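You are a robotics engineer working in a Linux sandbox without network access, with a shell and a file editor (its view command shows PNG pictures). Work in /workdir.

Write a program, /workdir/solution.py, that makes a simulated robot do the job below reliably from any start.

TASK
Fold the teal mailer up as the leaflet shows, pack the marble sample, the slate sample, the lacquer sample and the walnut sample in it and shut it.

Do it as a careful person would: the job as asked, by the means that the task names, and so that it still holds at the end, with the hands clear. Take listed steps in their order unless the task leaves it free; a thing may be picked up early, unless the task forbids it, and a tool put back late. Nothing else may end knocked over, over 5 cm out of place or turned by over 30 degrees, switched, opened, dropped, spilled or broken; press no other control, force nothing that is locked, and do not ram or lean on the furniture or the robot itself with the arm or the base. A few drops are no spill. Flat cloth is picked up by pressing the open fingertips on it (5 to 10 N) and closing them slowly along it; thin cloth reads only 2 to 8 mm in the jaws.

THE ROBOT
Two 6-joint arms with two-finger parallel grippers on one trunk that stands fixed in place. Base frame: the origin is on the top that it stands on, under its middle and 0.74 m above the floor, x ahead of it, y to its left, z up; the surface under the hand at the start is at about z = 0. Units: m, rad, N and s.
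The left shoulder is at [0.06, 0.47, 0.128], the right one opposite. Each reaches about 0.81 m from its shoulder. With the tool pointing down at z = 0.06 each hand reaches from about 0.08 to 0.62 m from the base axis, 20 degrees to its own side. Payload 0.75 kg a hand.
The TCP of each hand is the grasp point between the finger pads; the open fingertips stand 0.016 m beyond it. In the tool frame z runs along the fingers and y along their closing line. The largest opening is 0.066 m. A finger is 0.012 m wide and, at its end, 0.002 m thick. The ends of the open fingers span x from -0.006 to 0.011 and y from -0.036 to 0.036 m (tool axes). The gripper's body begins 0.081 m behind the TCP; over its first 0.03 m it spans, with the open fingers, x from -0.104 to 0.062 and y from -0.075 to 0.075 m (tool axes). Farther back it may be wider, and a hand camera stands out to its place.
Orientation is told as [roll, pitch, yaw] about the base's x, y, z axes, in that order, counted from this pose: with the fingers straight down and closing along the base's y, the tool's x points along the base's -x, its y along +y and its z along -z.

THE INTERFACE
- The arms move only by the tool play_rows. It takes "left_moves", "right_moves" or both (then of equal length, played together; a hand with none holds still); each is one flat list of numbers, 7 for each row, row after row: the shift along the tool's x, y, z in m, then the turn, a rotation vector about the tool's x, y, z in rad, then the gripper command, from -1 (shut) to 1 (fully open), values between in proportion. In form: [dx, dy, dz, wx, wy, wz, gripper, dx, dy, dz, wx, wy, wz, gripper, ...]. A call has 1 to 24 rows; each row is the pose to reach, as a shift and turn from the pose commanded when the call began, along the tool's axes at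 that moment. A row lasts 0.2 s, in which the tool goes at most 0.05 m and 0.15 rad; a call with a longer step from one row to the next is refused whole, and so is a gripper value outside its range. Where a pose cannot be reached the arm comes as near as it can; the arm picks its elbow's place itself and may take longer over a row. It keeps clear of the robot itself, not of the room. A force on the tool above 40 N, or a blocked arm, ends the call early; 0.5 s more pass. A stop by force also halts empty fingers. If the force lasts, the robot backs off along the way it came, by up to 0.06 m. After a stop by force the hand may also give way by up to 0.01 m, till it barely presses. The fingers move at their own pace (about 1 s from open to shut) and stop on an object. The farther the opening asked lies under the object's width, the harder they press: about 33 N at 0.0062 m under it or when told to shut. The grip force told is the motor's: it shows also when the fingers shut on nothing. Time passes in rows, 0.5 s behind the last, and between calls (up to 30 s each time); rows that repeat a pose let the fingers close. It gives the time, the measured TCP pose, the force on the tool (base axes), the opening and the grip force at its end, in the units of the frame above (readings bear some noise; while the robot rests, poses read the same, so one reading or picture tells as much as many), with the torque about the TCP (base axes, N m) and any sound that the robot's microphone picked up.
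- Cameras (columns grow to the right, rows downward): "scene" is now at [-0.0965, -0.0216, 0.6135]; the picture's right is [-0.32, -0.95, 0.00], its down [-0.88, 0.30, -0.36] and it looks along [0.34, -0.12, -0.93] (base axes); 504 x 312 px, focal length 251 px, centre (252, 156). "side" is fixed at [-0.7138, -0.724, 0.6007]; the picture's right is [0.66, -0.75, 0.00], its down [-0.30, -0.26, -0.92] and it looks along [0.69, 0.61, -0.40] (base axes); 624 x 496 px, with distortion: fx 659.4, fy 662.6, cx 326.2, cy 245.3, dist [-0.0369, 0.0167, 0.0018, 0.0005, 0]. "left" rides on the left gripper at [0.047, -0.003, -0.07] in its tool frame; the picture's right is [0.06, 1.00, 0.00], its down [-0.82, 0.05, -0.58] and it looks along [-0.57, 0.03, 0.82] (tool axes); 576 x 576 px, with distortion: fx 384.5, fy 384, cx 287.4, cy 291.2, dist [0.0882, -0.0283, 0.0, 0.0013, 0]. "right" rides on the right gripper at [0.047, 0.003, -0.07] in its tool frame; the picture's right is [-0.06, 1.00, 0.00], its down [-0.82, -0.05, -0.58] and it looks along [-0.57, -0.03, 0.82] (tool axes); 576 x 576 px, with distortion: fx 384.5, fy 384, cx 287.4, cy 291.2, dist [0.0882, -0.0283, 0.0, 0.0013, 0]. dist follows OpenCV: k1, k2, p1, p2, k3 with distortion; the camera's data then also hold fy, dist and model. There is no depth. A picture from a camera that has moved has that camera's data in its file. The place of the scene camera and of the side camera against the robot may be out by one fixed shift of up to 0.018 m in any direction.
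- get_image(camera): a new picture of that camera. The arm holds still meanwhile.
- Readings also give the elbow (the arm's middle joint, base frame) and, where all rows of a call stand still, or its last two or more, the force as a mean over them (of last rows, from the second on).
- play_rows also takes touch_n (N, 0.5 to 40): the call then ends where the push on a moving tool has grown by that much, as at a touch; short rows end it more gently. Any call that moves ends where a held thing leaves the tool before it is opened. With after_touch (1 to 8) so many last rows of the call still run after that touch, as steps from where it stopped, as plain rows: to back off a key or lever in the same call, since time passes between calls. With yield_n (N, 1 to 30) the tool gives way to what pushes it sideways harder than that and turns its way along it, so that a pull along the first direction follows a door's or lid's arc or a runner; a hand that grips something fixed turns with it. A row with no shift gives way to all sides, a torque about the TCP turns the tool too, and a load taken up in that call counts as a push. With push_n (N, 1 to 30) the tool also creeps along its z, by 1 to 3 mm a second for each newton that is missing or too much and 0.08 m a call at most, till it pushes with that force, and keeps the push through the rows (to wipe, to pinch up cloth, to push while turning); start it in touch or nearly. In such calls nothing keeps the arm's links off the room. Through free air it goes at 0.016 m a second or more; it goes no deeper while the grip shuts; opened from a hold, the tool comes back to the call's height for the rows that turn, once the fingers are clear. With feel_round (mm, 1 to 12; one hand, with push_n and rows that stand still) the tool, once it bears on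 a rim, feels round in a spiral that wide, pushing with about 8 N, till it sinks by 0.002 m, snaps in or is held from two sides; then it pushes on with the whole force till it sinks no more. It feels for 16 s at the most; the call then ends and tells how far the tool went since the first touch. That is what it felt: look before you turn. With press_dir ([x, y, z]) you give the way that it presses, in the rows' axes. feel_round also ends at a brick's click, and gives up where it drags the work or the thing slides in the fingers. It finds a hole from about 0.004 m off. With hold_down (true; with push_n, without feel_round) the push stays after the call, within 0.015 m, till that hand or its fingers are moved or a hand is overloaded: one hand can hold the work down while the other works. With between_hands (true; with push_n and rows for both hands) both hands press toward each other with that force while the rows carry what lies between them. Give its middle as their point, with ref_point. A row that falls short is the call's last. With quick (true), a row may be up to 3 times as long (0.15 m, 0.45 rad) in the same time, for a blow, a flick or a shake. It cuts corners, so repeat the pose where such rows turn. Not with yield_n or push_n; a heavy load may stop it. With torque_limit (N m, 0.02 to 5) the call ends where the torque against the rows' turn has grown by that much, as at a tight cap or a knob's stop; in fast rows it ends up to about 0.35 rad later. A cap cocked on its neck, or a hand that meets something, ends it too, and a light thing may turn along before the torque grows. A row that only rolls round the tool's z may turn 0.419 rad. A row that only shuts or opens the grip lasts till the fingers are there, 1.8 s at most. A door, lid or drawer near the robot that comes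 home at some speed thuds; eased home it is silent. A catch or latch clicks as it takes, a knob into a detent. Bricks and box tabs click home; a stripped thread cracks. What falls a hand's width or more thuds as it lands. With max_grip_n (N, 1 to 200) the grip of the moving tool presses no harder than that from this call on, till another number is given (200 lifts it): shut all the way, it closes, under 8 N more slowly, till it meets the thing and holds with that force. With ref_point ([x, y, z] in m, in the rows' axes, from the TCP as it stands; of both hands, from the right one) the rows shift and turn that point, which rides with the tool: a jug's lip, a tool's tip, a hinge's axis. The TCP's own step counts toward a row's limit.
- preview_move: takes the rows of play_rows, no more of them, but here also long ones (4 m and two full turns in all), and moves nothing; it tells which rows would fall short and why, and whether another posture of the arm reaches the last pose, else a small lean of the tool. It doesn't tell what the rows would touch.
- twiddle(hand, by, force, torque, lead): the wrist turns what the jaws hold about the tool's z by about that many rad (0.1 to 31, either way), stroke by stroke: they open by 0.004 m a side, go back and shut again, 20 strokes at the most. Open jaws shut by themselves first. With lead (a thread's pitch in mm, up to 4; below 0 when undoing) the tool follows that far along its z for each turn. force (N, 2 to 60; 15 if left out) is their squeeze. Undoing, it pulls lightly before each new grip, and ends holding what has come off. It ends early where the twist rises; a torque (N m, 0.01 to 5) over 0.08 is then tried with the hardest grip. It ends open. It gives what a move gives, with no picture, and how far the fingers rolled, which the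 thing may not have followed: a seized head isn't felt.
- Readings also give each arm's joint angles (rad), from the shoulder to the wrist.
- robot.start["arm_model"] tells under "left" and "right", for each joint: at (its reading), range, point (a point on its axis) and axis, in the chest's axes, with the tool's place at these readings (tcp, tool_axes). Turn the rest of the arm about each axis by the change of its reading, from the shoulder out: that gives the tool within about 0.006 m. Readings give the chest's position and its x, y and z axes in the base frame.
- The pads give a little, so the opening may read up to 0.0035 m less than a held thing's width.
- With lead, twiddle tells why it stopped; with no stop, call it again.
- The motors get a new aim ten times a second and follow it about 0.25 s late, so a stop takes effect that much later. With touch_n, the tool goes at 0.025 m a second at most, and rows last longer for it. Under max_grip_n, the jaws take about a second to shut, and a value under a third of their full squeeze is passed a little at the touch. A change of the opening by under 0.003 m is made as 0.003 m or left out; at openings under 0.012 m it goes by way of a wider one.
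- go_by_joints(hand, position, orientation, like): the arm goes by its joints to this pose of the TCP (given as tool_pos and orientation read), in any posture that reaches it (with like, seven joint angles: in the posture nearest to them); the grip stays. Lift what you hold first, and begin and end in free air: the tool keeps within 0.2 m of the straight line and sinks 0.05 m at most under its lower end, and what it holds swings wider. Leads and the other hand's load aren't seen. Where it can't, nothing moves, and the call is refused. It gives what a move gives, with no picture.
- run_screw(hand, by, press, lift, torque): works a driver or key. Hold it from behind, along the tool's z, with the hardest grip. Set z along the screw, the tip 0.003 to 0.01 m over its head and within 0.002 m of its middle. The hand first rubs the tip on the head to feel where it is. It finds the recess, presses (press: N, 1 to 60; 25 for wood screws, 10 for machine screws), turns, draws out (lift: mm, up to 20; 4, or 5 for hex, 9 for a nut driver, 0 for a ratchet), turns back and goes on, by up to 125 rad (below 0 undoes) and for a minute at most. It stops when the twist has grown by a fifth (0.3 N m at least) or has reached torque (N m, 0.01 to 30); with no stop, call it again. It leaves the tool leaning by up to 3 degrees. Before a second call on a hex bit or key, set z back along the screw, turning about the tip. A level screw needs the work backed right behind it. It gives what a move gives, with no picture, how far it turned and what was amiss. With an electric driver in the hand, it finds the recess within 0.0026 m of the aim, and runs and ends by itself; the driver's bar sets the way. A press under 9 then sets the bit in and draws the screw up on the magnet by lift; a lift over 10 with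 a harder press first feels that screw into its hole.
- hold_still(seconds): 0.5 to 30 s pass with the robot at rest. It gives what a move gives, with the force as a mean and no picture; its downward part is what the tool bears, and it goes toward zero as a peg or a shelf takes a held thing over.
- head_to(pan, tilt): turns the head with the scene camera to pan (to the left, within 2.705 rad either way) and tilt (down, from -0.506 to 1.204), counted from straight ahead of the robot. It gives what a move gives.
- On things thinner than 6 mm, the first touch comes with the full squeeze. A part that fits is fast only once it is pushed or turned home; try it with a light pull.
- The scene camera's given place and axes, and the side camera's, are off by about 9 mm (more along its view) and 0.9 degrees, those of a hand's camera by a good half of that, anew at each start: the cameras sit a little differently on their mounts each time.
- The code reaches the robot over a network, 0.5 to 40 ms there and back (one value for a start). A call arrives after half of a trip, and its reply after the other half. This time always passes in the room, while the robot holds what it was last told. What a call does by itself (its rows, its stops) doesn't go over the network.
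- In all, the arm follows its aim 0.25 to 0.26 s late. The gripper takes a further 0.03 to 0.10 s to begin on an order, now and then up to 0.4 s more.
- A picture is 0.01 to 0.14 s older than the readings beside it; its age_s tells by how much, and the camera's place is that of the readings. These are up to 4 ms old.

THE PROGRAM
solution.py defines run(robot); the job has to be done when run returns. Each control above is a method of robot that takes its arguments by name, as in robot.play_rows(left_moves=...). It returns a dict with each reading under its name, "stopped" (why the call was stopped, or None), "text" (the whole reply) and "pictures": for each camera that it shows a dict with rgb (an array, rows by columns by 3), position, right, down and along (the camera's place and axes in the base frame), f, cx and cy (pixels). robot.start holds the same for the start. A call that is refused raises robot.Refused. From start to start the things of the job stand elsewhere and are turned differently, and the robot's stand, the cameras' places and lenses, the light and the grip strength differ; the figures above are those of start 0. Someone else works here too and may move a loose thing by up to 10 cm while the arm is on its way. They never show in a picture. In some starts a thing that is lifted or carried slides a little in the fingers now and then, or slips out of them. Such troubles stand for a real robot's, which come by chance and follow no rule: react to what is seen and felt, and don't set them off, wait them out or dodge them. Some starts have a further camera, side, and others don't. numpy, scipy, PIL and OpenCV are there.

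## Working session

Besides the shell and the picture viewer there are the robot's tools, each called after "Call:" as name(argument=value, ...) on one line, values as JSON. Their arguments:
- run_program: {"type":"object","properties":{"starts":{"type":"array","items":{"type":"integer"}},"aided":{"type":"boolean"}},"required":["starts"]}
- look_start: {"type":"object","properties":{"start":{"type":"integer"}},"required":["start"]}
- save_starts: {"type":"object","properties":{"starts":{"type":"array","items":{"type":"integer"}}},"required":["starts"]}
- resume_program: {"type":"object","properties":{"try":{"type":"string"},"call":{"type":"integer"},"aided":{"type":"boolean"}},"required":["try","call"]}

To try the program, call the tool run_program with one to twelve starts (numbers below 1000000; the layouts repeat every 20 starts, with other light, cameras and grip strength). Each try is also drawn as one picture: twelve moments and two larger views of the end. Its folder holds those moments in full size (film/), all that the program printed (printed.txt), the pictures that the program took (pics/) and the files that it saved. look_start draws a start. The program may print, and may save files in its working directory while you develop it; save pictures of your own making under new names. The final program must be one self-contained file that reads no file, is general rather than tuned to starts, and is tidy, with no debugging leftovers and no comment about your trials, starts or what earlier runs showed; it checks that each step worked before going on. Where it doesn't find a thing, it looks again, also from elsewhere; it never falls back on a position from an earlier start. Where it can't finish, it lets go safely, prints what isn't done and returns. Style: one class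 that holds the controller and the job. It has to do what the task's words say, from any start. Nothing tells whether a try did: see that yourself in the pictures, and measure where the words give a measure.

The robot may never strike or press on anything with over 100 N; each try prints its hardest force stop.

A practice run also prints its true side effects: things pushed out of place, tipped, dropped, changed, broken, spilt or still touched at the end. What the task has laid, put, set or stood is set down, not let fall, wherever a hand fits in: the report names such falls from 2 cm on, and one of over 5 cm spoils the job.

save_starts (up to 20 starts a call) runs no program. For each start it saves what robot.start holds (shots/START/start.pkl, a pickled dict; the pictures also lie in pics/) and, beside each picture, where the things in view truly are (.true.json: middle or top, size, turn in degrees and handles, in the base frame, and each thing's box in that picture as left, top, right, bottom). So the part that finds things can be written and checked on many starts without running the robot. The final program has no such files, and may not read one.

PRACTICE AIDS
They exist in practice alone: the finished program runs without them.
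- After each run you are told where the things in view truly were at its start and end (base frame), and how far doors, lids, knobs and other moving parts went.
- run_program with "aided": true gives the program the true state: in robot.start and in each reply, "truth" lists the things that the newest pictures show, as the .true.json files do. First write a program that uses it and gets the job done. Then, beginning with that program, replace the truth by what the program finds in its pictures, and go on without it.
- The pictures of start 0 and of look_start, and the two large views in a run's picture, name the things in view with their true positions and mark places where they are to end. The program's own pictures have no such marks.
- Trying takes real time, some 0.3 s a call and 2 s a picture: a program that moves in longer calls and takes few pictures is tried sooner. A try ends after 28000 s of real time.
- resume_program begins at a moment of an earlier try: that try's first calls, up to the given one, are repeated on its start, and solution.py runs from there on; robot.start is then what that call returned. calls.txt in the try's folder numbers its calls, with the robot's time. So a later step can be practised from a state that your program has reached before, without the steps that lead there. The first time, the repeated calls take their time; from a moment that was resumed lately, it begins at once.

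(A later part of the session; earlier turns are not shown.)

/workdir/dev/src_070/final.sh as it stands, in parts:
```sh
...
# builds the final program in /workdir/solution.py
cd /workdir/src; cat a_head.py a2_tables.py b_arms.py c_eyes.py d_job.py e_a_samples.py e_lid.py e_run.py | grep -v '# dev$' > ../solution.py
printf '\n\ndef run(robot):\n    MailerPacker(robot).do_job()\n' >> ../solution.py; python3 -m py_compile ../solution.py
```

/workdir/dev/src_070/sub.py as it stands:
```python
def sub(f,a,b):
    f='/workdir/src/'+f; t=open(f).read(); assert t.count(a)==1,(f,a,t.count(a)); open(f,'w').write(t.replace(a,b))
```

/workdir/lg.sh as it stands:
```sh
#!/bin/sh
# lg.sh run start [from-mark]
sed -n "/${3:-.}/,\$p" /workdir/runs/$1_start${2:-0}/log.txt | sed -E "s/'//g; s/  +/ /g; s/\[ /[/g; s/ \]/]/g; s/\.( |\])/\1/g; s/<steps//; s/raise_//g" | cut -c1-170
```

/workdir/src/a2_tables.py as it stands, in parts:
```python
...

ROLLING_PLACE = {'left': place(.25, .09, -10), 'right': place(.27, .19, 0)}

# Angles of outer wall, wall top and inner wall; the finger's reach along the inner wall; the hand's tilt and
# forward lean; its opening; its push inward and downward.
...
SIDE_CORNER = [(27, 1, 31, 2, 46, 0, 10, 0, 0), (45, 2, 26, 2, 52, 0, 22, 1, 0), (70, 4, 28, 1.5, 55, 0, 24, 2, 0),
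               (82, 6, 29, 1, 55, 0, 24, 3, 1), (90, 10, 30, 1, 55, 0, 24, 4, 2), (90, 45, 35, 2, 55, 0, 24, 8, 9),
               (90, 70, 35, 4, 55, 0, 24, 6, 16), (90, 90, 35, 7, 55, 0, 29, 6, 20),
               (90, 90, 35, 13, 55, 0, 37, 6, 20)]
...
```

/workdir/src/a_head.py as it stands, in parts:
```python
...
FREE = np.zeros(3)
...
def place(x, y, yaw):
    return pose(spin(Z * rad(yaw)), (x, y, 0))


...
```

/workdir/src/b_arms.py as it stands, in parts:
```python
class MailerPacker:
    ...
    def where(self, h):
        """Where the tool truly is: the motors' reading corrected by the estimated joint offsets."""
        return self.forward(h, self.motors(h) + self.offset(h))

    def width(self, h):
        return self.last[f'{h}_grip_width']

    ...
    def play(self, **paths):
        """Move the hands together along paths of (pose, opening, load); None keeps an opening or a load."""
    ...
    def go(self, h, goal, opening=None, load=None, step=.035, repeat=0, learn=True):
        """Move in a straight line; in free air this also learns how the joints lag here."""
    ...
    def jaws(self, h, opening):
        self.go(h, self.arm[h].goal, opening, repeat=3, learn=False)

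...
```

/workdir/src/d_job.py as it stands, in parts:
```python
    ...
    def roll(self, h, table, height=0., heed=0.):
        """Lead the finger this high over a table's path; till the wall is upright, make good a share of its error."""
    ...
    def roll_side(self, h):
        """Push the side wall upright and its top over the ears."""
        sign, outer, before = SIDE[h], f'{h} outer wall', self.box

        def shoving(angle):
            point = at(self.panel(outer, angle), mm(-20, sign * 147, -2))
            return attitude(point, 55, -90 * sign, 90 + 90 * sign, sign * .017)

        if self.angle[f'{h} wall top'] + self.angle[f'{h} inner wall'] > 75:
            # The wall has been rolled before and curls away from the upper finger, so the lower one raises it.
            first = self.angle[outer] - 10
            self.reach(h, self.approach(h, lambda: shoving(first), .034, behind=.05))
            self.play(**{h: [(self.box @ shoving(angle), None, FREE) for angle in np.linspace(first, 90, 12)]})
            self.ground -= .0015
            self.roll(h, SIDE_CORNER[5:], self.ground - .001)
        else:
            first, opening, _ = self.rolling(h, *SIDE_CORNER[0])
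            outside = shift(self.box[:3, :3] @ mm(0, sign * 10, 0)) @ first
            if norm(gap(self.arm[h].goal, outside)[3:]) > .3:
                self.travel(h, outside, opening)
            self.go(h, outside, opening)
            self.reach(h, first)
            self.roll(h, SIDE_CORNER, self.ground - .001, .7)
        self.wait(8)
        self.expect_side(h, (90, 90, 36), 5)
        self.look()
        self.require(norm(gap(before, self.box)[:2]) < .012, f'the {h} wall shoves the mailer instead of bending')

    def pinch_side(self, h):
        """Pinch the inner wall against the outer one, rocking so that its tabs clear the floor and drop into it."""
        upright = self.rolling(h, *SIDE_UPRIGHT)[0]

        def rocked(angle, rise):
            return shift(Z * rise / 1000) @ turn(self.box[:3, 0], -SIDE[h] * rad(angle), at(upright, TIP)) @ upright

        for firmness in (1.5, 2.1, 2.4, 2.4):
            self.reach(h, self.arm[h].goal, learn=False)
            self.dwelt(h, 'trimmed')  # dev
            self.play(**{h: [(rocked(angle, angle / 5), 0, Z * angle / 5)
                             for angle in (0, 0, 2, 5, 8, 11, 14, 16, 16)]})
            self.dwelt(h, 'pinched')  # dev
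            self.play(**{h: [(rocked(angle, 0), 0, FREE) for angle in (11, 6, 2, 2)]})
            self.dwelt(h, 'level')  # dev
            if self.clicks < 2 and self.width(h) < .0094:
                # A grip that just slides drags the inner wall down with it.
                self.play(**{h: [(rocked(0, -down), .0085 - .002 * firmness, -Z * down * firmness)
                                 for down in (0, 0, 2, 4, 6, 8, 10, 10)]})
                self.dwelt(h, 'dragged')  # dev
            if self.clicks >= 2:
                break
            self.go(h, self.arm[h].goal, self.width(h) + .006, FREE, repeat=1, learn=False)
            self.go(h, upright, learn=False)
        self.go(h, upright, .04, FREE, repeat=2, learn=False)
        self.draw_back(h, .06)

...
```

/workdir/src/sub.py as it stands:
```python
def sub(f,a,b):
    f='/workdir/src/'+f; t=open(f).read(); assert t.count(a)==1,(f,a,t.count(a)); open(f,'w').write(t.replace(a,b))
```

```bash
cd /workdir; ./lg.sh 089 213 "roll_side<fold_side" | sed -n '43,100p' | sed -E 's/ lift [-0-9.]+//; s/\(the readings.*//; s/ tip \[[^]]*\]//' | grep -v trimmed | cut -c1-120 | sed '/^MARK/q'; echo; for s in 208 210 211 212 214 215 216 217 219 226 227; do echo -n "$s: "; ./lg.sh 089 $s | grep -E "dragged|click" | sed -E 's/.* (l|r) tip.*err \[[^ ]+ [^ ]+ ([^]]+)\] F ([0-9]+).*/\1 \2 F\3/; s/.*heard.*/click/' | tr '\n' '|'; echo; done
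```

```text
 at 443 pinched r err [-1.5 2.3 1.5] F 14 w 13.3
 at 444 level r err [-2.3 -0.7 2.7] F 21 w 8.3
 at 445 dragged r err [-1.2 -0.8 9] F 29 w 8.5
 at 452 pinched r err [-2.3 0.9 -2.3] F 17 w 13.9
 at 453 level r err [-1.2 -2 -0.8] F 18 w 8.3
 at 454 dragged r err [0.1 -1.8 6.1] F 32 w 8.3
 !! 455 pinch_side<fold_side stopped in row 2 (right hand): the force on the tool passed its limit at 40 N 
Trying to fold the right wall: the right hand has run into something.
L 464 regroup [267 184 -1] e [-1.6 2.4 0.8] s80 l85 r80 rwat 72(+1) rfe 90(-6) riwa 108(-65) rbe 90(-8) 
L 470 regroup [267 185 -1] e [-1.4 2.5 0.7] s80 
L 473 approach<grip_front_wall [267 184 -1] e [-1.4 2.3 0.9] s75 l89 rfe 90(-6) 
L 478 grip_front_wall<hold_for [268 184 0] e [-1.3 2.7 1.1] s78 rfe 90(-7) riwa 108(-65) 
L 485 approach<fold_side [268 184 -1] e [-0.8 2.4 0.7] s80 r79 rwat 72(-67) rfe 90(-6) riwa 108(-56) rbe 90(-7) 
 at 494 pinched r err [0.5 3.1 2.6] F 13 w 13.2
 at 495 level r err [-0.2 0.3 3.5] F 19 w 8.4
 at 496 dragged r err [0.2 0.1 7.5] F 27 w 9.2
 at 503 pinched r err [0.9 2.7 -5.4] F 20 w 14.1
 at 504 level r err [0 -0.7 -4.7] F 16 w 8.3
 at 505 dragged r err [0.2 -0.9 1] F 29 w 8.5
 at 512 pinched r err [-0.1 3.1 -1.3] F 14 w 13.8
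 at 513 level r err [-0.2 0.3 -1.1] F 17 w 8.3
 !! 514 pinch_side<fold_side stopped in row 8 (right hand): the force on the tool passed its limit at 43 N 
 at 515 dragged r err [-0.1 0.2 8.4] F 24 w 8.3
 at 522 pinched r err [-4.1 2.3 -3.4] F 18 w 13.8
 at 523 level r err [-0.9 0.3 -0.6] F 16 w 8.3
 at 524 dragged r err [-0.3 0.6 5.6] F 32 w 8.3
L 530 fold_side [267 184 -1] e [-1.7 2.2 0.6] s84 r80 riwa 71(-18) rfe 90(-6) rwat 44(+19) rowa 52(-2) 
Trying to fold the right wall: the right wall springs open again.
L 539 regroup [266 183 -1] e [-2.1 2.9 0.6] s87 l83 r87 riwa 71(-12) rfe 90(-6) rwat 44(+12) 
L 544 regroup [267 183 -1] e [-1.5 2.8 0.9] s87 
L 547 approach<grip_front_wall [267 182 -1] e [-1.7 2.6 0.7] s85 l87 rfe 90(-6) riwa 71(-9) 
L 553 grip_front_wall<hold_for [268 183 0] e [-1.4 2.7 0.6] s85 rfe 90(-6) 
L 557 carry<hold_for [269 190 0] e [-1.2 2.6 0.6] s84 rfe 90(-6) 
L 563 approach<roll_side [269 190 0] e [-1.7 3 0.7] s87 r77 riwa 71(-5) rfe 90(-11) 
 !! 569 roll<roll_side stopped in row 6 (right hand): the held thing left the tool
 at 570 (90, 70, 35) r err [-0.5 -0.4 -0] F 21 w 23.8
 at 571 (90, 90, 35) r err [-1.6 2.2 -2] F 14 w 32.4
 at 572 (90, 90, 35) r err [-2.1 2.5 -3.2] F 13 w 39.8
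L 574 roll_side<fold_side [269 191 0] e [-1.3 2.9 0.3] s82 rowa 89(+3) rfe 90(-9) rwat 88(+2) riwa 68(-32) rbe 89(-7) 
 !! 575 roll<fold_side stopped in row 6 (right hand): the held thing left the tool
 at 576 (90, 89, 37) r err [-7.2 -1.2 -6.3] F 7 w 23.8
 at 577 (90, 88, 42) r err [-3.8 2.6 -2.5] F 14 w 26.1
 at 578 (90, 88, 50) r err [-2.8 4.6 12] F 23 w 38.5
 !! 579 roll<fold_side stopped in row 6 (right hand): the held thing left the tool
 at 580 (90, 90, 68) r err [-1.1 4.8 6.3] F 9 w 22.8
 at 585 pinched r err [-4.3 4.3 3.2] F 14 w 13.2
 at 586 level r err [-1.2 1.9 3.7] F 19 w 8.5
 !! 587 pinch_side<fold_side heard: click, click
 at 587 dragged r err [-0.7 2.3 12.3] F 23 w 8.9
L 591 fold_side [273 192 1] e [-1.2 2.2 0.7] s77 r83 rwat 78(+4) riwa 101(-3) 
MARK fold_the_right_wall call 592 t 819.4

208: click|click|l 3.2 F18|
210: click|r 11.9 F27|click|
211: r 9.4 F25|r 4.4 F26|r 8.4 F36|r 4.7 F32|click|r 7.4 F22|click|l 3.4 F21|
212: click|r -1.7 F19|click|
214: click|r -16.6 F24|click|l -1.5 F17|
215: click|r 4.7 F24|l 3.9 F22|click|l 9.4 F39|
216: click|r 9.5 F24|click|l 4.7 F23|
217: r 6.8 F22|r 8.8 F33|r 8.8 F34|click|click|l 5.8 F24|
219: click|r 8.4 F23|click|l 3.5 F22|
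226: click|r 5.2 F23|click|l 3.1 F25|
227: click|r 2.1 F22|click|l 3.6 F21|
```

```bash
cd /workdir; sed -n '359,360p' runs/089_start213/calls.txt | cut -c1-300; for r in 081 086; do for d in runs/${r}_start*; do s=${d##*start}; echo -n "$s: "; ./lg.sh $r $s | grep -E "dragged|click" | head -9 | sed -E 's/.* (l|r) tip.*err \[[^ ]+ [^ ]+ ([^]]+)\] F ([0-9]+) w (.*)/\1 \2 F\3 w\4/; s/.*heard.*/C/' | tr '\n' '|'; echo; done; done | cut -c1-150
```

```text
359 515.9 s play_rows
360 516.9 s play_rows
111: C|r 10.2 F28 w8.8|C|l 5.5 F25 w9.0|
112: C|r 4.3 F19 w9.2|C|l 1.1 F17 w9.0|
113: C|r 0.6 F18 w9.2|C|l 4 F16 w9.1|
116: C|C|l 2.5 F11 w9.1|
120: C|r -2.1 F13 w9.4|C|l -0.3 F11 w9.2|
121: r 3.8 F15 w8.9|r 3.6 F16 w8.6|r 3.7 F15 w8.6|r 3.5 F16 w8.6|r -2.2 F15 w8.9|r 4.2 F16 w8.9|C|r 2.7 F15 w9.2|C|
123: C|r 10.8 F21 w8.8|C|l 5.5 F20 w9.0|
125: 
128: C|C|l 4.8 F17 w8.9|
135: C|r -0.8 F17 w8.8|C|l 2.3 F17 w8.8|
137: C|r 10 F21 w8.9|C|l 3.7 F20 w8.9|
138: C|r 6.7 F18 w9.4|C|
200: r 11.7 F22 w8.6|r 10.8 F23 w8.7|r 7.9 F21 w8.6|r 10.7 F23 w8.6|Trying to fold the right wall: the tabs of the right wall have not clicked.|r 5.2 
201: C|r 4.4 F16 w9.0|C|
202: C|l 1.6 F16 w9.0|C|
203: C|r -16.8 F14 w9.3|C|l -1.2 F11 w9.3|
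204: C|r 11.3 F26 w8.7|C|l 6.4 F24 w9.0|
205: r 10 F21 w8.7|r 6.1 F21 w8.7|C|r 9.4 F23 w8.7|C|l 8 F26 w9.0|
206: C|r 1.3 F15 w9.2|l 1.1 F14 w9.0|l 0.3 F15 w8.8|l 1.1 F16 w9.0|l 1.1 F16 w8.8|l 0.1 F16 w9.0|l 0.9 F15 w8.8|l 0.6 F16 w8.8|
207: C|r 7.5 F19 w9.3|C|l 2.8 F18 w9.3|
209: C|r 11.2 F26 w9.0|C|l 8 F25 w8.9|
218: C|r 4.7 F16 w9.4|C|l 0.8 F15 w9.1|
```

```bash
cd /workdir/src; cat > /tmp/e1.py <<'EOF'
from sub import sub
sub('d_job.py', "        for firmness in (1.5, 2.1, 2.4, 2.4):", "        grip = .0065\n        for force in (14, 18, 20, 20, 20):")
sub('d_job.py', """                self.play(**{h: [(rocked(0, -down), .0085 - .002 * firmness, -Z * down * firmness)
                                 for down in (0, 0, 2, 4, 6, 8, 10, 10)]})
""", """                self.play(**{h: [(rocked(0, -down), grip, -Z * force * down / 10)
                                 for down in (0, 0, 2, 4, 6, 8, 10, 10)]})
                grip += -.0015 if self.where(h)[2, 3] < upright[2, 3] - .005 else .0005
""")
sub('d_job.py', """            if self.clicks >= 2:
                break
            self.go(h, self.arm[h].goal, self.width(h) + .006, FREE, repeat=1, learn=False)
            self.go(h, upright, learn=False)
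        self.go(h, upright, .04, FREE, repeat=2, learn=False)
""", """            self.go(h, self.where(h), self.width(h) + .006, -Z, repeat=1)
            self.go(h, upright, load=FREE, learn=False)
            if self.clicks >= 2:
                break
        self.jaws(h, .04)
""")
sub('d_job.py', "self.roll(h, SIDE_CORNER, self.ground - .001, .7)", "self.roll(h, SIDE_CORNER, self.ground + ROLLING_HEIGHT[h], .7)")
sub('d_job.py', "self.roll(h, SIDE_CORNER[5:], self.ground - .001)", "self.roll(h, SIDE_CORNER[5:], self.ground + ROLLING_HEIGHT[h] - .001)")
sub('a2_tables.py', "ROLLING_PLACE = {'left': place(.25, .09, -10), 'right': place(.27, .19, 0)}\n", "ROLLING_PLACE = {'left': place(.25, .09, -10), 'right': place(.27, .19, 0)}\nROLLING_HEIGHT = {'left': -.001, 'right': .0005}\n")
EOF
PYTHONPATH=. python3 /tmp/e1.py; cd ..; ./lg.sh 089 219 "MARK raise_the_back" | sed '/MARK fold_in_the_right_ears/q' | grep -v "slid" | cut -c1-150 | head -40; ./lg.sh 089 215 | grep -E "lfe -[2-9]" | head -3
```

```text
MARK the_back_wall call 186 t 311.1
L 197 approach<press_on [254 206 -3] e [2.6 -1.9 -0.3] s83 r76 
 bear bear<press_on z -0.8 r tip [0.9 -113.6 3] err [0 0 -0.4] F 22 w 0.0
L 210 approach<pry [254 206 -3] e [2.6 -2.2 -0.5] s82 l85 
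 bear bear<pry z 0.1 l tip [-116.9 -71.4 27.8] err [0.1 0.1 0.2] F 14 w 64.3
L 223 pry<front_wall [257 205 -3] e [2.6 -1.9 -0.3] s81 l88 fwa 14(-1) 
 at 236 front wall l tip [-21.6 -75.3 33.2] err [-1.5 -2.1 0.9] F 3 w 0.0
L 240 front_wall [258 203 -4] e [3.2 -2.8 -0.6] s72 l86 rfe -26(-1) fwa 90(-1) lfe -26(+3) 
MARK the_front_wall call 241 t 371.8
L 246 approach<grip_front_wall [258 205 -4] e [3.3 -1.3 -0.7] s77 l87 
L 252 grip_front_wall<hold_for [259 204 -4] e [4.1 -1.7 -0.6] s84 
L 256 carry<hold_for [256 207 1] e [4 -2 -0.4] s83 
L 263 approach<sweep [255 206 0] e [3.4 -3 -0.7] s77 r84 
 at 278 right back ear r tip [36.4 -57 24.2] err [0.8 3.2 5.4] F 8 w 0.0
L 282 sweep<fold_ears [256 208 1] e [3.5 -1.6 -0.4] s75 r85 rbe 86(-0) 
L 285 approach<sweep [255 208 0] e [2.9 -1.3 -0.8] s68 r69 bwa 79(+1) lbe -18(-1) 
 at 301 right front ear r tip [-34.7 -70.5 15] err [-0 -2.1 -2.5] F 8 w 0.0
L 305 sweep<fold_ears [256 208 0] e [3.7 -1.3 -0.8] s68 r86 rfe 92(-9) 
MARK fold_in_the_right_ears call 306 t 471.8
L 243 front_wall [257 207 -1] e [0.6 1.2 -0.1] s74 l93 rfe -22(-1) fwa 90(-1) lfe -22(+2) 
```

```bash
cd /workdir; ./lg.sh 089 210 "MARK pack_the_marble" | head -16 | cut -c1-150; ./lg.sh 089 208 "MARK pack_the_lacq" | head -12 | cut -c1-150;  ./lg.sh 089 216 "MARK pack_the_slate" | head -9 | cut -c1-150
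```

```text
MARK pack_the_marble_sample call 582 t 793.7
B 583 scene w94 (8 0 y-1) l94 (6 2 y2) s91 (7 1 y1) ?58 ?55
B 587 right s95 (8 4 y0) s37 (2 -25 y-2)
B 589 right s93 (8 4 y1) s33 (9 -27 y86)
 at 595 took q2 t12 h3.7 r tip [-147.3 -353.4 10.1] err [0.5 2.6 0.2] F 2 w 49.1
 !! 596 draw_back<pick stopped in row 5 (right hand): the held thing left the tool
Trying to pack the slate sample: the sample has slipped out of the fingers.
L 602 regroup [242 70 0] e [4.6 4.3 0.3] s80 l50 r50 
L 607 regroup [242 70 0] e [4.5 4.1 0.8] s81 
L 609 contents<arrived [242 70 0] e [4.6 4.1 0.8] s81 
 filled 1.42 m[31 32 11] t0
B 610 scene l95 (5 2 y2) w94 (7 1 y1) s91 (6 0 y3) ?57 ?56
B 617 right s93 (6 5 y1) s33 (7 -28 y86)
B 622 right s92 (6 3 y1) s41 (9 -18 y86)
 at 626 took q0 t-12 h3.1 r tip [-142.2 -351 8.3] err [-0 0.4 -1] F 2 w 49.1
L 630 approach<put [242 71 0] e [4.7 4.9 0.5] s74 r92 
MARK pack_the_lacquer_sample call 630 t 863.4
B 631 scene w92 (7 0 y2) ?59 ?56 ?55 ?51
B 640 right w94 (7 5 y0) w40 (22 -20 y4) ?31
B 644 right w74 (9 3 y1) ?42 ?39
Trying to pack the walnut sample: the sample is not where it was seen.
L 650 regroup [239 69 1] e [2.5 5.6 0.8] s77 l50 r74 
L 655 regroup [239 68 1] e [2.8 5.2 0.8] s84 
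L 657 contents<arrived [239 68 1] e [2.8 5.2 0.8] s84 
 filled 3.50 m[32 33 11] t0 s[36 -41 11] t0 l[-20 32 11] t0
B 658 scene w94 (4 1 y0) ?60 ?54 ?54 ?52
B 665 right w93 (5 3 y-0) ?37
B 669 right w93 (4 2 y3) w61 (7 11 y1)
MARK pack_the_slate_sample call 612 t 842.9
B 613 scene w94 (-1 -2 y-2) l82 (1 -4 y1) ?57 ?53 ?51
B 618 right l88 (-0 0 y0)
B 622 right l88 (0 1 y0)
 at 626 took q3 t22 h3.7 r tip [-138.8 -402.7 10.9] err [2.2 2.4 0.1] F 3 w 38.8
L 630 approach<put [238 70 1] e [-0.3 -0.8 -0.1] s77 r95 
 at 635 put r tip [-15.4 37.1 32.3] err [1.9 1.9 10.6] F 9 w 38.8
L 641 contents<arrived [238 70 1] e [0.2 -0.7 0.2] s83 
 filled 3.30 m[35 37 11] t0 s[40 -36 11] t0 l[-13 39 19] t20
```

```bash
cd /workdir/src; ls -la; wc -l *.py; cat final.sh mk.sh
```

```text
total 176
drwxr-xr-x 3 agent agent  4096 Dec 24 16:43 .
drwxr-xr-x 9 agent agent  4096 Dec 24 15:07 ..
drwxr-xr-x 2 agent agent  4096 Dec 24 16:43 __pycache__
-rw-r--r-- 1 agent agent  3246 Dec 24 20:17 a2_tables.py
-rw-r--r-- 1 agent agent 11271 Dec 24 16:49 a_head.py
-rw-r--r-- 1 agent agent   350 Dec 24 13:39 all.txt
-rw-r--r-- 1 agent agent 18322 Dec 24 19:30 b_arms.py
-rw-r--r-- 1 agent agent 12256 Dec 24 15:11 c_eyes.py
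-rw-r--r-- 1 agent agent 24801 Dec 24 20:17 d_job.py
-rw-r--r-- 1 agent agent  6933 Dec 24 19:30 dev.py
-rw-r--r-- 1 agent agent   987 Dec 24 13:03 draw.py
-rw-r--r-- 1 agent agent  9510 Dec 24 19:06 e_a_samples.py
-rw-r--r-- 1 agent agent  5750 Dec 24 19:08 e_lid.py
-rw-r--r-- 1 agent agent  3134 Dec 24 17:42 e_run.py
-rw-r--r-- 1 agent agent  4618 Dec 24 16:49 fake.py
-rwxr-xr-x 1 agent agent   324 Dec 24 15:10 final.sh
-rw-r--r-- 1 agent agent   662 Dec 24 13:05 lay.py
-rwxr-xr-x 1 agent agent   257 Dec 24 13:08 mk.sh
-rwxr-xr-x 1 agent agent   256 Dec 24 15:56 mkx.sh
-rw-r--r-- 1 agent agent  2345 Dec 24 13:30 rp.py
-rw-r--r-- 1 agent agent   132 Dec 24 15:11 sub.py
-rw-r--r-- 1 agent agent  1946 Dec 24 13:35 ts1.py
-rw-r--r-- 1 agent agent  1249 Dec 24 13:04 tv1.py
-rw-r--r-- 1 agent agent  1209 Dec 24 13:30 tv2.py
-rw-r--r-- 1 agent agent   471 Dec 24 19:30 x.py
    46 a2_tables.py
   271 a_head.py
   349 b_arms.py
   199 c_eyes.py
   488 d_job.py
    89 dev.py
    11 draw.py
   165 e_a_samples.py
   117 e_lid.py
    70 e_run.py
    70 fake.py
    12 lay.py
    41 rp.py
     2 sub.py
    27 ts1.py
    20 tv1.py
    18 tv2.py
    10 x.py
  2005 total
#!/bin/sh
# builds the final program in /workdir/solution.py
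cd /workdir/src; cat a_head.py a2_tables.py b_arms.py c_eyes.py d_job.py e_a_samples.py e_lid.py e_run.py | grep -v '# dev$' > ../solution.py
printf '\n\ndef run(robot):\n    MailerPacker(robot).do_job()\n' >> ../solution.py; python3 -m py_compile ../solution.py
#!/bin/sh
# mk.sh 'python body of run'
cd /workdir/src; cat a_head.py a2_tables.py b_arms.py c_eyes.py d_job.py $(ls e_*.py 2>/dev/null) dev.py > ../solution.py
printf 'def run(robot):\n    %s\n' "$1" >> ../solution.py; python3 -m py_compile ../solution.py
```

```bash
cd /workdir/src; cat a_head.py a2_tables.py
```

```text
"""Fold the teal mailer, pack the four samples in it and shut it.

Mailer frame: origin under the middle of the floor panel, u toward the lid, v to the left, z up.
Hinge angles and hand attitudes are in degrees; lengths are in metres unless they pass through mm().
"""
import re
from contextlib import suppress
from itertools import product
from types import SimpleNamespace

import cv2
import numpy as np
from scipy.optimize import linear_sum_assignment
from scipy.spatial import cKDTree
from scipy.spatial.transform import Rotation

array, norm, rad, deg = np.array, np.linalg.norm, np.radians, np.degrees
X, Y, Z = np.eye(3)

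HANDS = ('left', 'right')
OTHER = {'left': 'right', 'right': 'left'}
SIDE = {'left': 1, 'right': -1}
JOINTS = [0, 1, 3, 4, 5, 6]
FRICTION = array([.0045, .026, .008, 0, 0, .002])  # rad by which each joint trails its command
STIFFNESS = array([95., 265, 200, 25, 45, 10])  # N m per rad
PACE = array([12, 12, 10, 7, 7, 6])  # rows per rad in free air
TIP = array([.005, 0, .016])  # middle of the fingertips in the tool frame
JAW = .066
CARD = .003
CREASE = 2.4  # N m per rad for each metre of fold line
FREE = np.zeros(3)

# Where each quantity sits in the estimated state.
OFFSET = {'left': slice(0, 6), 'right': slice(6, 12)}
MOUNT = {'left': slice(12, 18), 'right': slice(18, 24), 'scene': slice(24, 30)}
PLACE = slice(30, 33)
FOLDS = slice(33, 49)


def mm(*values):
    return array(values, float) / 1000


def unit(vector):
    return vector / norm(vector, axis=-1, keepdims=True)


def dot(a, b):
    return (a * b).sum(-1)


def pose(rotation=np.eye(3), position=(0, 0, 0)):
    frame = np.eye(4)
    frame[:3, :3], frame[:3, 3] = rotation, position
    return frame


def shift(vector):
    return pose(position=vector)


def spin(vector):
    return cv2.Rodrigues(np.asarray(vector, float))[0]


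def turn(axis, angle, point):
    rotation = spin(axis * angle)
    return pose(rotation, point - rotation @ point)


def place(x, y, yaw):
    return pose(spin(Z * rad(yaw)), (x, y, 0))


def inverse(frame):
    return pose(frame[:3, :3].T, -frame[:3, :3].T @ frame[:3, 3])


def at(frame, points):
    return np.asarray(points, float) @ frame[:3, :3].T + frame[:3, 3]


def gap(a, b):
    """Shift and rotation vector that lead from pose a to pose b."""
    return np.r_[b[:3, 3] - a[:3, 3], Rotation.from_matrix(b[:3, :3] @ a[:3, :3].T).as_rotvec()]


def blend(a, b, share):
    step = gap(a, b) * share
    return pose(spin(step[3:]) @ a[:3, :3], a[:3, 3] + step[:3])


def ramp(value, knots):
    """Interpolate the rows of a table by its first column."""
    first, *columns = array(knots, float).T
    return [np.interp(value, first, column) for column in columns]


def to_segment(points, a, b):
    share = np.clip((points - a) @ (b - a) / ((b - a) @ (b - a)), 0, 1)
    return norm(points - a - share[:, None] * (b - a), axis=1)


def tool(point, along, closing, spot=TIP):
    """Tool pose that puts a spot of the hand at a point, given the fingers' direction and closing line."""
    z = unit(along)
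    y = unit(closing - z * (z @ closing))
    rotation = np.c_[np.cross(y, z), y, z]
    return pose(rotation, point - rotation @ spot)


def slant(tilt, heading):
    tilt, heading = rad(tilt), rad(heading)
    return array([np.sin(tilt) * np.cos(heading), np.sin(tilt) * np.sin(heading), -np.cos(tilt)])


def attitude(point, tilt, heading, roll, finger=0.):
    """Tool pose with the fingers tilted from straight down toward a heading; at roll 0 they close in that plane."""
    along = slant(tilt, heading)
    return tool(point, along, spin(along * rad(roll)) @ slant(tilt + 90, heading), TIP + Y * finger)


def touching(point, normal, tilt, heading, roll, opening=0.):
    """Like attitude, but it is the fingertips' corner nearest to a surface that lies at the point."""
    frame = attitude(point, tilt, heading, roll)
    toward = np.tanh(-3 * frame[:3, :3].T @ normal)
    return frame @ shift(-toward * (.006, opening / 2 + .002, 0))


def hand_balls(opening):
    """Centres and radii of balls that cover a hand, in its tool frame."""
    finger = ((1, 10, 7), (4, -6, 12), (8, -25, 18), (12, -48, 25))
    fingers = [(4, side * (opening * 500 + y), z, radius) for side in (1, -1) for y, z, radius in finger]
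    rail = [(0, y, -80, 23) for y in range(-60, 61, 20)]
    cameras = [(44, 0, -72, 22), (-100, 0, -118, 42), (-62, 0, -120, 35)]
    return mm(*fingers, *rail, *cameras, *[(0, 0, z, 44) for z in (-120, -155, -190)])


def die_cut():
    """The mailer's panels: parent, hinge and outline as they lie in the flat blank."""
    def mirrored(half):
        return half + [(u, -v) for u, v in half[::-1]]

    table = {
        'floor': (None, (0, 0), Y, mirrored([(61.5, 98.3), (-61.3, 98.3)])),
        'front wall': ('floor', (-61.3, 0), Y, mirrored([(-61.3, 95), (-124, 95), (-124, 11), (-117, 8), (-113, 2)])),
        'back wall': ('floor', (61.5, 0), -Y, mirrored([(124.6, 95), (61.5, 95)])),
        'lid': ('back wall', (124.6, 0), -Y, mirrored([(244.1, 87), (124.6, 87)])),
        'tuck flap': ('lid', (244.1, 0), -Y, mirrored([(302, 65), (299.5, 74), (293, 80.5), (284, 83), (244.1, 83)]))}
    ear = [(122, 95), (120.5, 129), (107, 152), (64.5, 152), (64.5, 95)]
    wing = [(238, 87), (220, 141), (177, 141), (160, 131), (147, 120), (136, 108), (128, 95), (127, 87)]
    for side, sign in SIDE.items():
        for name, parent, hinge, outline in (
                ('front ear', 'front wall', 95, [(-u, v) for u, v in ear[::-1]]),
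                ('back ear', 'back wall', 95, ear),
                ('lid wing', 'lid', 87, wing),
                ('outer wall', 'floor', 98.3, [(62, 98.3), (62, 161.3), (-62, 161.3), (-62, 98.3)]),
                ('wall top', f'{side} outer wall', 161.3, [(60, 161.3), (60, 168.1), (-60, 168.1), (-60, 161.3)]),
                ('inner wall', f'{side} wall top', 168.1, [(59, 168.1), (56, 226), (-56, 226), (-59, 168.1)])):
            table[f'{side} {name}'] = (parent, (0, sign * hinge), sign * X, [(u, sign * v) for u, v in outline[::sign]])
    return {name: SimpleNamespace(parent=parent, hinge=mm(*hinge, 1.5), axis=axis, outline=mm(*outline),
                                  inward=np.cross(axis, Z), length=np.ptp(mm(*outline) @ axis[:2]))
            for name, (parent, hinge, axis, outline) in table.items()}


PANELS = die_cut()
HINGES = list(PANELS)[1:]


def unfold(box, angles):
    """For each panel, the transform that takes it from the flat blank to where these hinge angles put it."""
    frames = {'floor': box}
    for name in HINGES:
        panel = PANELS[name]
        frames[name] = frames[panel.parent] @ turn(panel.axis, rad(angles.get(name, 0)), panel.hinge)
    return frames


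def hangs_on(name, hinge):
    return name is not None and (name == hinge or hangs_on(PANELS[name].parent, hinge))


def borders(outline):
    """Lines that bound an outline, padded to a common count."""
    hull = cv2.convexHull(np.float32(outline))[:, 0].astype(float)
    outward = unit((np.roll(hull, -1, 0) - hull)[:, ::-1] * (1, -1))
    return np.resize(np.c_[outward, -dot(outward, hull)], (10, 3))


def rim():
    """Points along all outlines, with their panel, their outward direction and whether the card is cut there."""
    rows = []
    for index, (name, panel) in enumerate(PANELS.items()):
        folds = [PANELS[hinge] for hinge in HINGES if name in (hinge, PANELS[hinge].parent)]
        corners = np.c_[panel.outline, np.full(len(panel.outline), CARD / 2)]
        sense = np.sign(cv2.contourArea(np.float32(panel.outline), True))
        for a, b in zip(corners, np.roll(corners, -1, 0)):
            count = int(norm(b - a) / .006)
            for point in a + np.outer(np.arange(count) + .5, b - a) / max(count, 1):
                cut = all(abs((point - fold.hinge) @ fold.inward) > .001 for fold in folds)
                on_tab = 'inner' in name and cut and .016 < abs(point[0]) < .049
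                if not on_tab:
                    rows.append((index, point, sense * np.cross(unit(b - a), Z), cut))
    panel, point, outward, cut = map(array, zip(*rows))
    moved_by = array([[hangs_on(name, hinge) for hinge in HINGES] for name in PANELS])[panel]
    return SimpleNamespace(panel=panel, point=point, outward=outward, cut=cut, moved_by=moved_by)


BORDERS = array([borders(panel.outline) for panel in PANELS.values()])
RIM = rim()


def beside_panels(local):
    """How far points, given in each panel's own frame, lie outside that panel's outline."""
    return (local[..., :2] @ BORDERS[..., :2].transpose(0, 2, 1) + BORDERS[:, None, :, 2]).max(2)


def in_panel_frames(frames, points):
    return (points - frames[:, None, :3, 3]) @ frames[:, :3, :3]


def first_hit(frames, eye, points, own):
    """Share of the way from the eye to each point at which the ray meets another panel than its own."""
    start, end = in_panel_frames(frames, eye[None]), in_panel_frames(frames, points)
    share = (CARD / 2 - start[..., 2]) / (end[..., 2] - start[..., 2] + 1e-12)
    met = (beside_panels(start + share[..., None] * (end - start)) < .001) & (share > 0)
    met[own, np.arange(len(points))] = False
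    return np.where(met, share, np.inf).min(0)


def project(view, camera, points):
    """Pixels and depths of points in a picture without distortion."""
    local = at(inverse(camera), points)
    depth = np.maximum(local[..., 2], 1e-3)
    return local[..., :2] / depth[..., None] * view.f + view.centre, depth


def sample(image, pixels):
    """Values of an image between its pixels; zero outside it."""
    grid = np.float32(np.clip(pixels, -9, 9999))
    if not grid.size:
        return np.zeros(grid.shape[:-1] + image.shape[2:], image.dtype)
    return cv2.remap(image, grid, None, cv2.INTER_LINEAR) if grid.ndim == 3 else sample(image, grid[None])[0]


def tealness(rgb):
    red, green, blue = np.moveaxis(rgb, -1, 0)
    return (green - red - abs(blue - green) / 2) / (rgb.mean(-1) + 10)


def teal_edges(rgb):
    """Pixels and outward normals of the places where teal ends against cut card, wood or paper."""
    green_over_red = rgb[..., 1] - rgb[..., 0]
    slope = np.dstack([cv2.Sobel(green_over_red, cv2.CV_32F, *order) for order in ((1, 0), (0, 1))])
    strength = norm(slope, axis=2)
    rows, columns = np.nonzero(cv2.Canny(np.int16(slope[..., 0]), np.int16(slope[..., 1]), 25, 40, L2gradient=True))
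    pixels, outward = np.c_[columns, rows].astype(float), -unit(slope[rows, columns])
    before, middle, after = (sample(strength, pixels + step * outward) for step in (-1, 0, 1))
    pixels += outward * np.clip((after - before) / np.maximum(4 * middle - 2 * (before + after), 1), -.7, .7)[:, None]
    inside, keep = sample(rgb, pixels - 2.5 * outward), False
    for distance in (1.5, 3.5):
        outside = sample(rgb, pixels + distance * outward)
        warm = outside[:, 0] > np.maximum(1.08 * outside[:, 1] + 3, 40)
        redder = (outside[:, 0] > inside[:, 0] + 14) & (tealness(outside) < tealness(inside) - .25)
        keep |= (tealness(inside) > .28) & (warm | redder)
    return pixels[keep], outward[keep]


def twists(points, axes):
    """Turns about axes through points, as velocity of the origin and angular velocity."""
    return np.c_[np.cross(points, axes), axes]


# Back wall angle -> angle of the gripped ear, slant of the fingers in the ear's plane.
EAR_RISING = [(0, 52, 15), (15, 46, 20), (30, 34, 26), (45, 16, 33), (60, 0, 37), (75, -12, 40), (90, -20, 42)]
EAR_FOLDING = [(50, 3, 35), (90, -20, 42), (141, -26, 46), (158, -41, 42)]

# Flap angle -> spot that is pushed (u, v in the flat blank) and the hand's tilt, heading and roll.
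PUSHES = {
    'front wall': [(100, -113, -72, 45, -6, 180), (146, -113, -72, 32, -6, 180), (160, -113, -72, 28, -6, 180)],
    'right back ear': [(19, 79.5, -145, 34, 76, 144), (65, 79.5, -138, 34, 56, 150), (148, 79.5, -138, 31, 50, 115)],
    'right front ear': [(-16, -79.5, -145, 30, 49, -128), (65, -79.5, -135, 30, 63, -106),
                        (140, -79.5, -135, 35, 98, -85)],
    'left back ear': [(-16, 79.5, 145, 53, -92, -23), (65, 79.5, 138, 47, -90, -1), (148, 79.5, 138, 48, -75, -4)],
    'left front ear': [(-16, -79.5, 145, 20, -72, 102), (65, -79.5, 135, 21, -90, 91), (140, -79.5, 135, 38, -92, 90)],
    'left lid wing': [(0, 190, 133, 70, -96, 86), (70, 190, 130, 71, -95, 86), (145, 190, 128, 70, -90, 86)],
    'right lid wing': [(0, 190, -133, 72, 98, 96), (70, 190, -130, 72, 96, 93), (145, 190, -128, 73, 89, 92)]}

ROLLING_PLACE = {'left': place(.25, .09, -10), 'right': place(.27, .19, 0)}
ROLLING_HEIGHT = {'left': -.001, 'right': .0005}

# Angles of outer wall, wall top and inner wall; the finger's reach along the inner wall; the hand's tilt and
# forward lean; its opening; its push inward and downward.
SIDE_RISING = [(0, 0, 36, 46, 44, 0, 0, 0, 0), (0, 6, 42, 46, 45, 0, 0, 1, 0), (20, 11, 50, 44, 45, 0, 0, 1.5, 0),
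               (50, 12, 52, 42, 45, 0, 0, 2, 1), (70, 12, 52, 42, 45, 0, 0, 2, 1)]
SIDE_CORNER = [(27, 1, 31, 2, 46, 0, 10, 0, 0), (45, 2, 26, 2, 52, 0, 22, 1, 0), (70, 4, 28, 1.5, 55, 0, 24, 2, 0),
               (82, 6, 29, 1, 55, 0, 24, 3, 1), (90, 10, 30, 1, 55, 0, 24, 4, 2), (90, 45, 35, 2, 55, 0, 24, 8, 9),
               (90, 70, 35, 4, 55, 0, 24, 6, 16), (90, 90, 35, 7, 55, 0, 29, 6, 20),
               (90, 90, 35, 13, 55, 0, 37, 6, 20)]
SIDE_PINCH = [SIDE_CORNER[-1], (90, 89, 37, 12, 40, 9, 66, 5, 5), (90, 88, 42, 20, 16, 20, 66, 4, 3),
              (90, 88, 50, 42, 4, 26, 66, 3, 1), (90, 90, 68, 35, 0, 26, 66, 1, 0)]
SIDE_UPRIGHT = (90, 90, 90, 32, 0, 26, 66, 0, 0)
SIDE_LATCHED = {'outer wall': 90, 'wall top': 82, 'inner wall': 98, 'back ear': 90, 'front ear': 90}

# Angles of lid and tuck flap; the hand's tilt; the finger's reach along the flap; its push backward and downward.
LID_CLOSING = [(0, 112, 0, 42, 0, 5), (25, 113, 0, 42, 1, 4), (46, 115, 13, 40, 2, 4), (56, 116, 20, 39, 3, 4),
               (61, 116, 23, 38, 3, 4), (67, 112, 26, 37, 2, 4)]

BLOCK = mm(40, 50, 16)
BLOCK_SIDES = np.repeat([1, 1j, -1, -1j], 4)
BLOCK_RIM = array([complex(*BLOCK[:2] / 2 * (spot.real, spot.imag))
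                   for spot in BLOCK_SIDES * (1 + 1j * np.tile([-.75, -.25, .25, .75], 4))])
FLOOR_SPOTS = np.mgrid[-34:56:4, -80:81:4, 19:20].reshape(3, -1).T / 1000

# Each sample's brightness, red over blue and red over green, against the wood round it.
SAMPLES = {'marble': (.25, -.52, -.19), 'slate': (-.2, -.6, -.22), 'lacquer': (-.6, -.45, -.12),
           'walnut': (-.5, .18, .22)}
```

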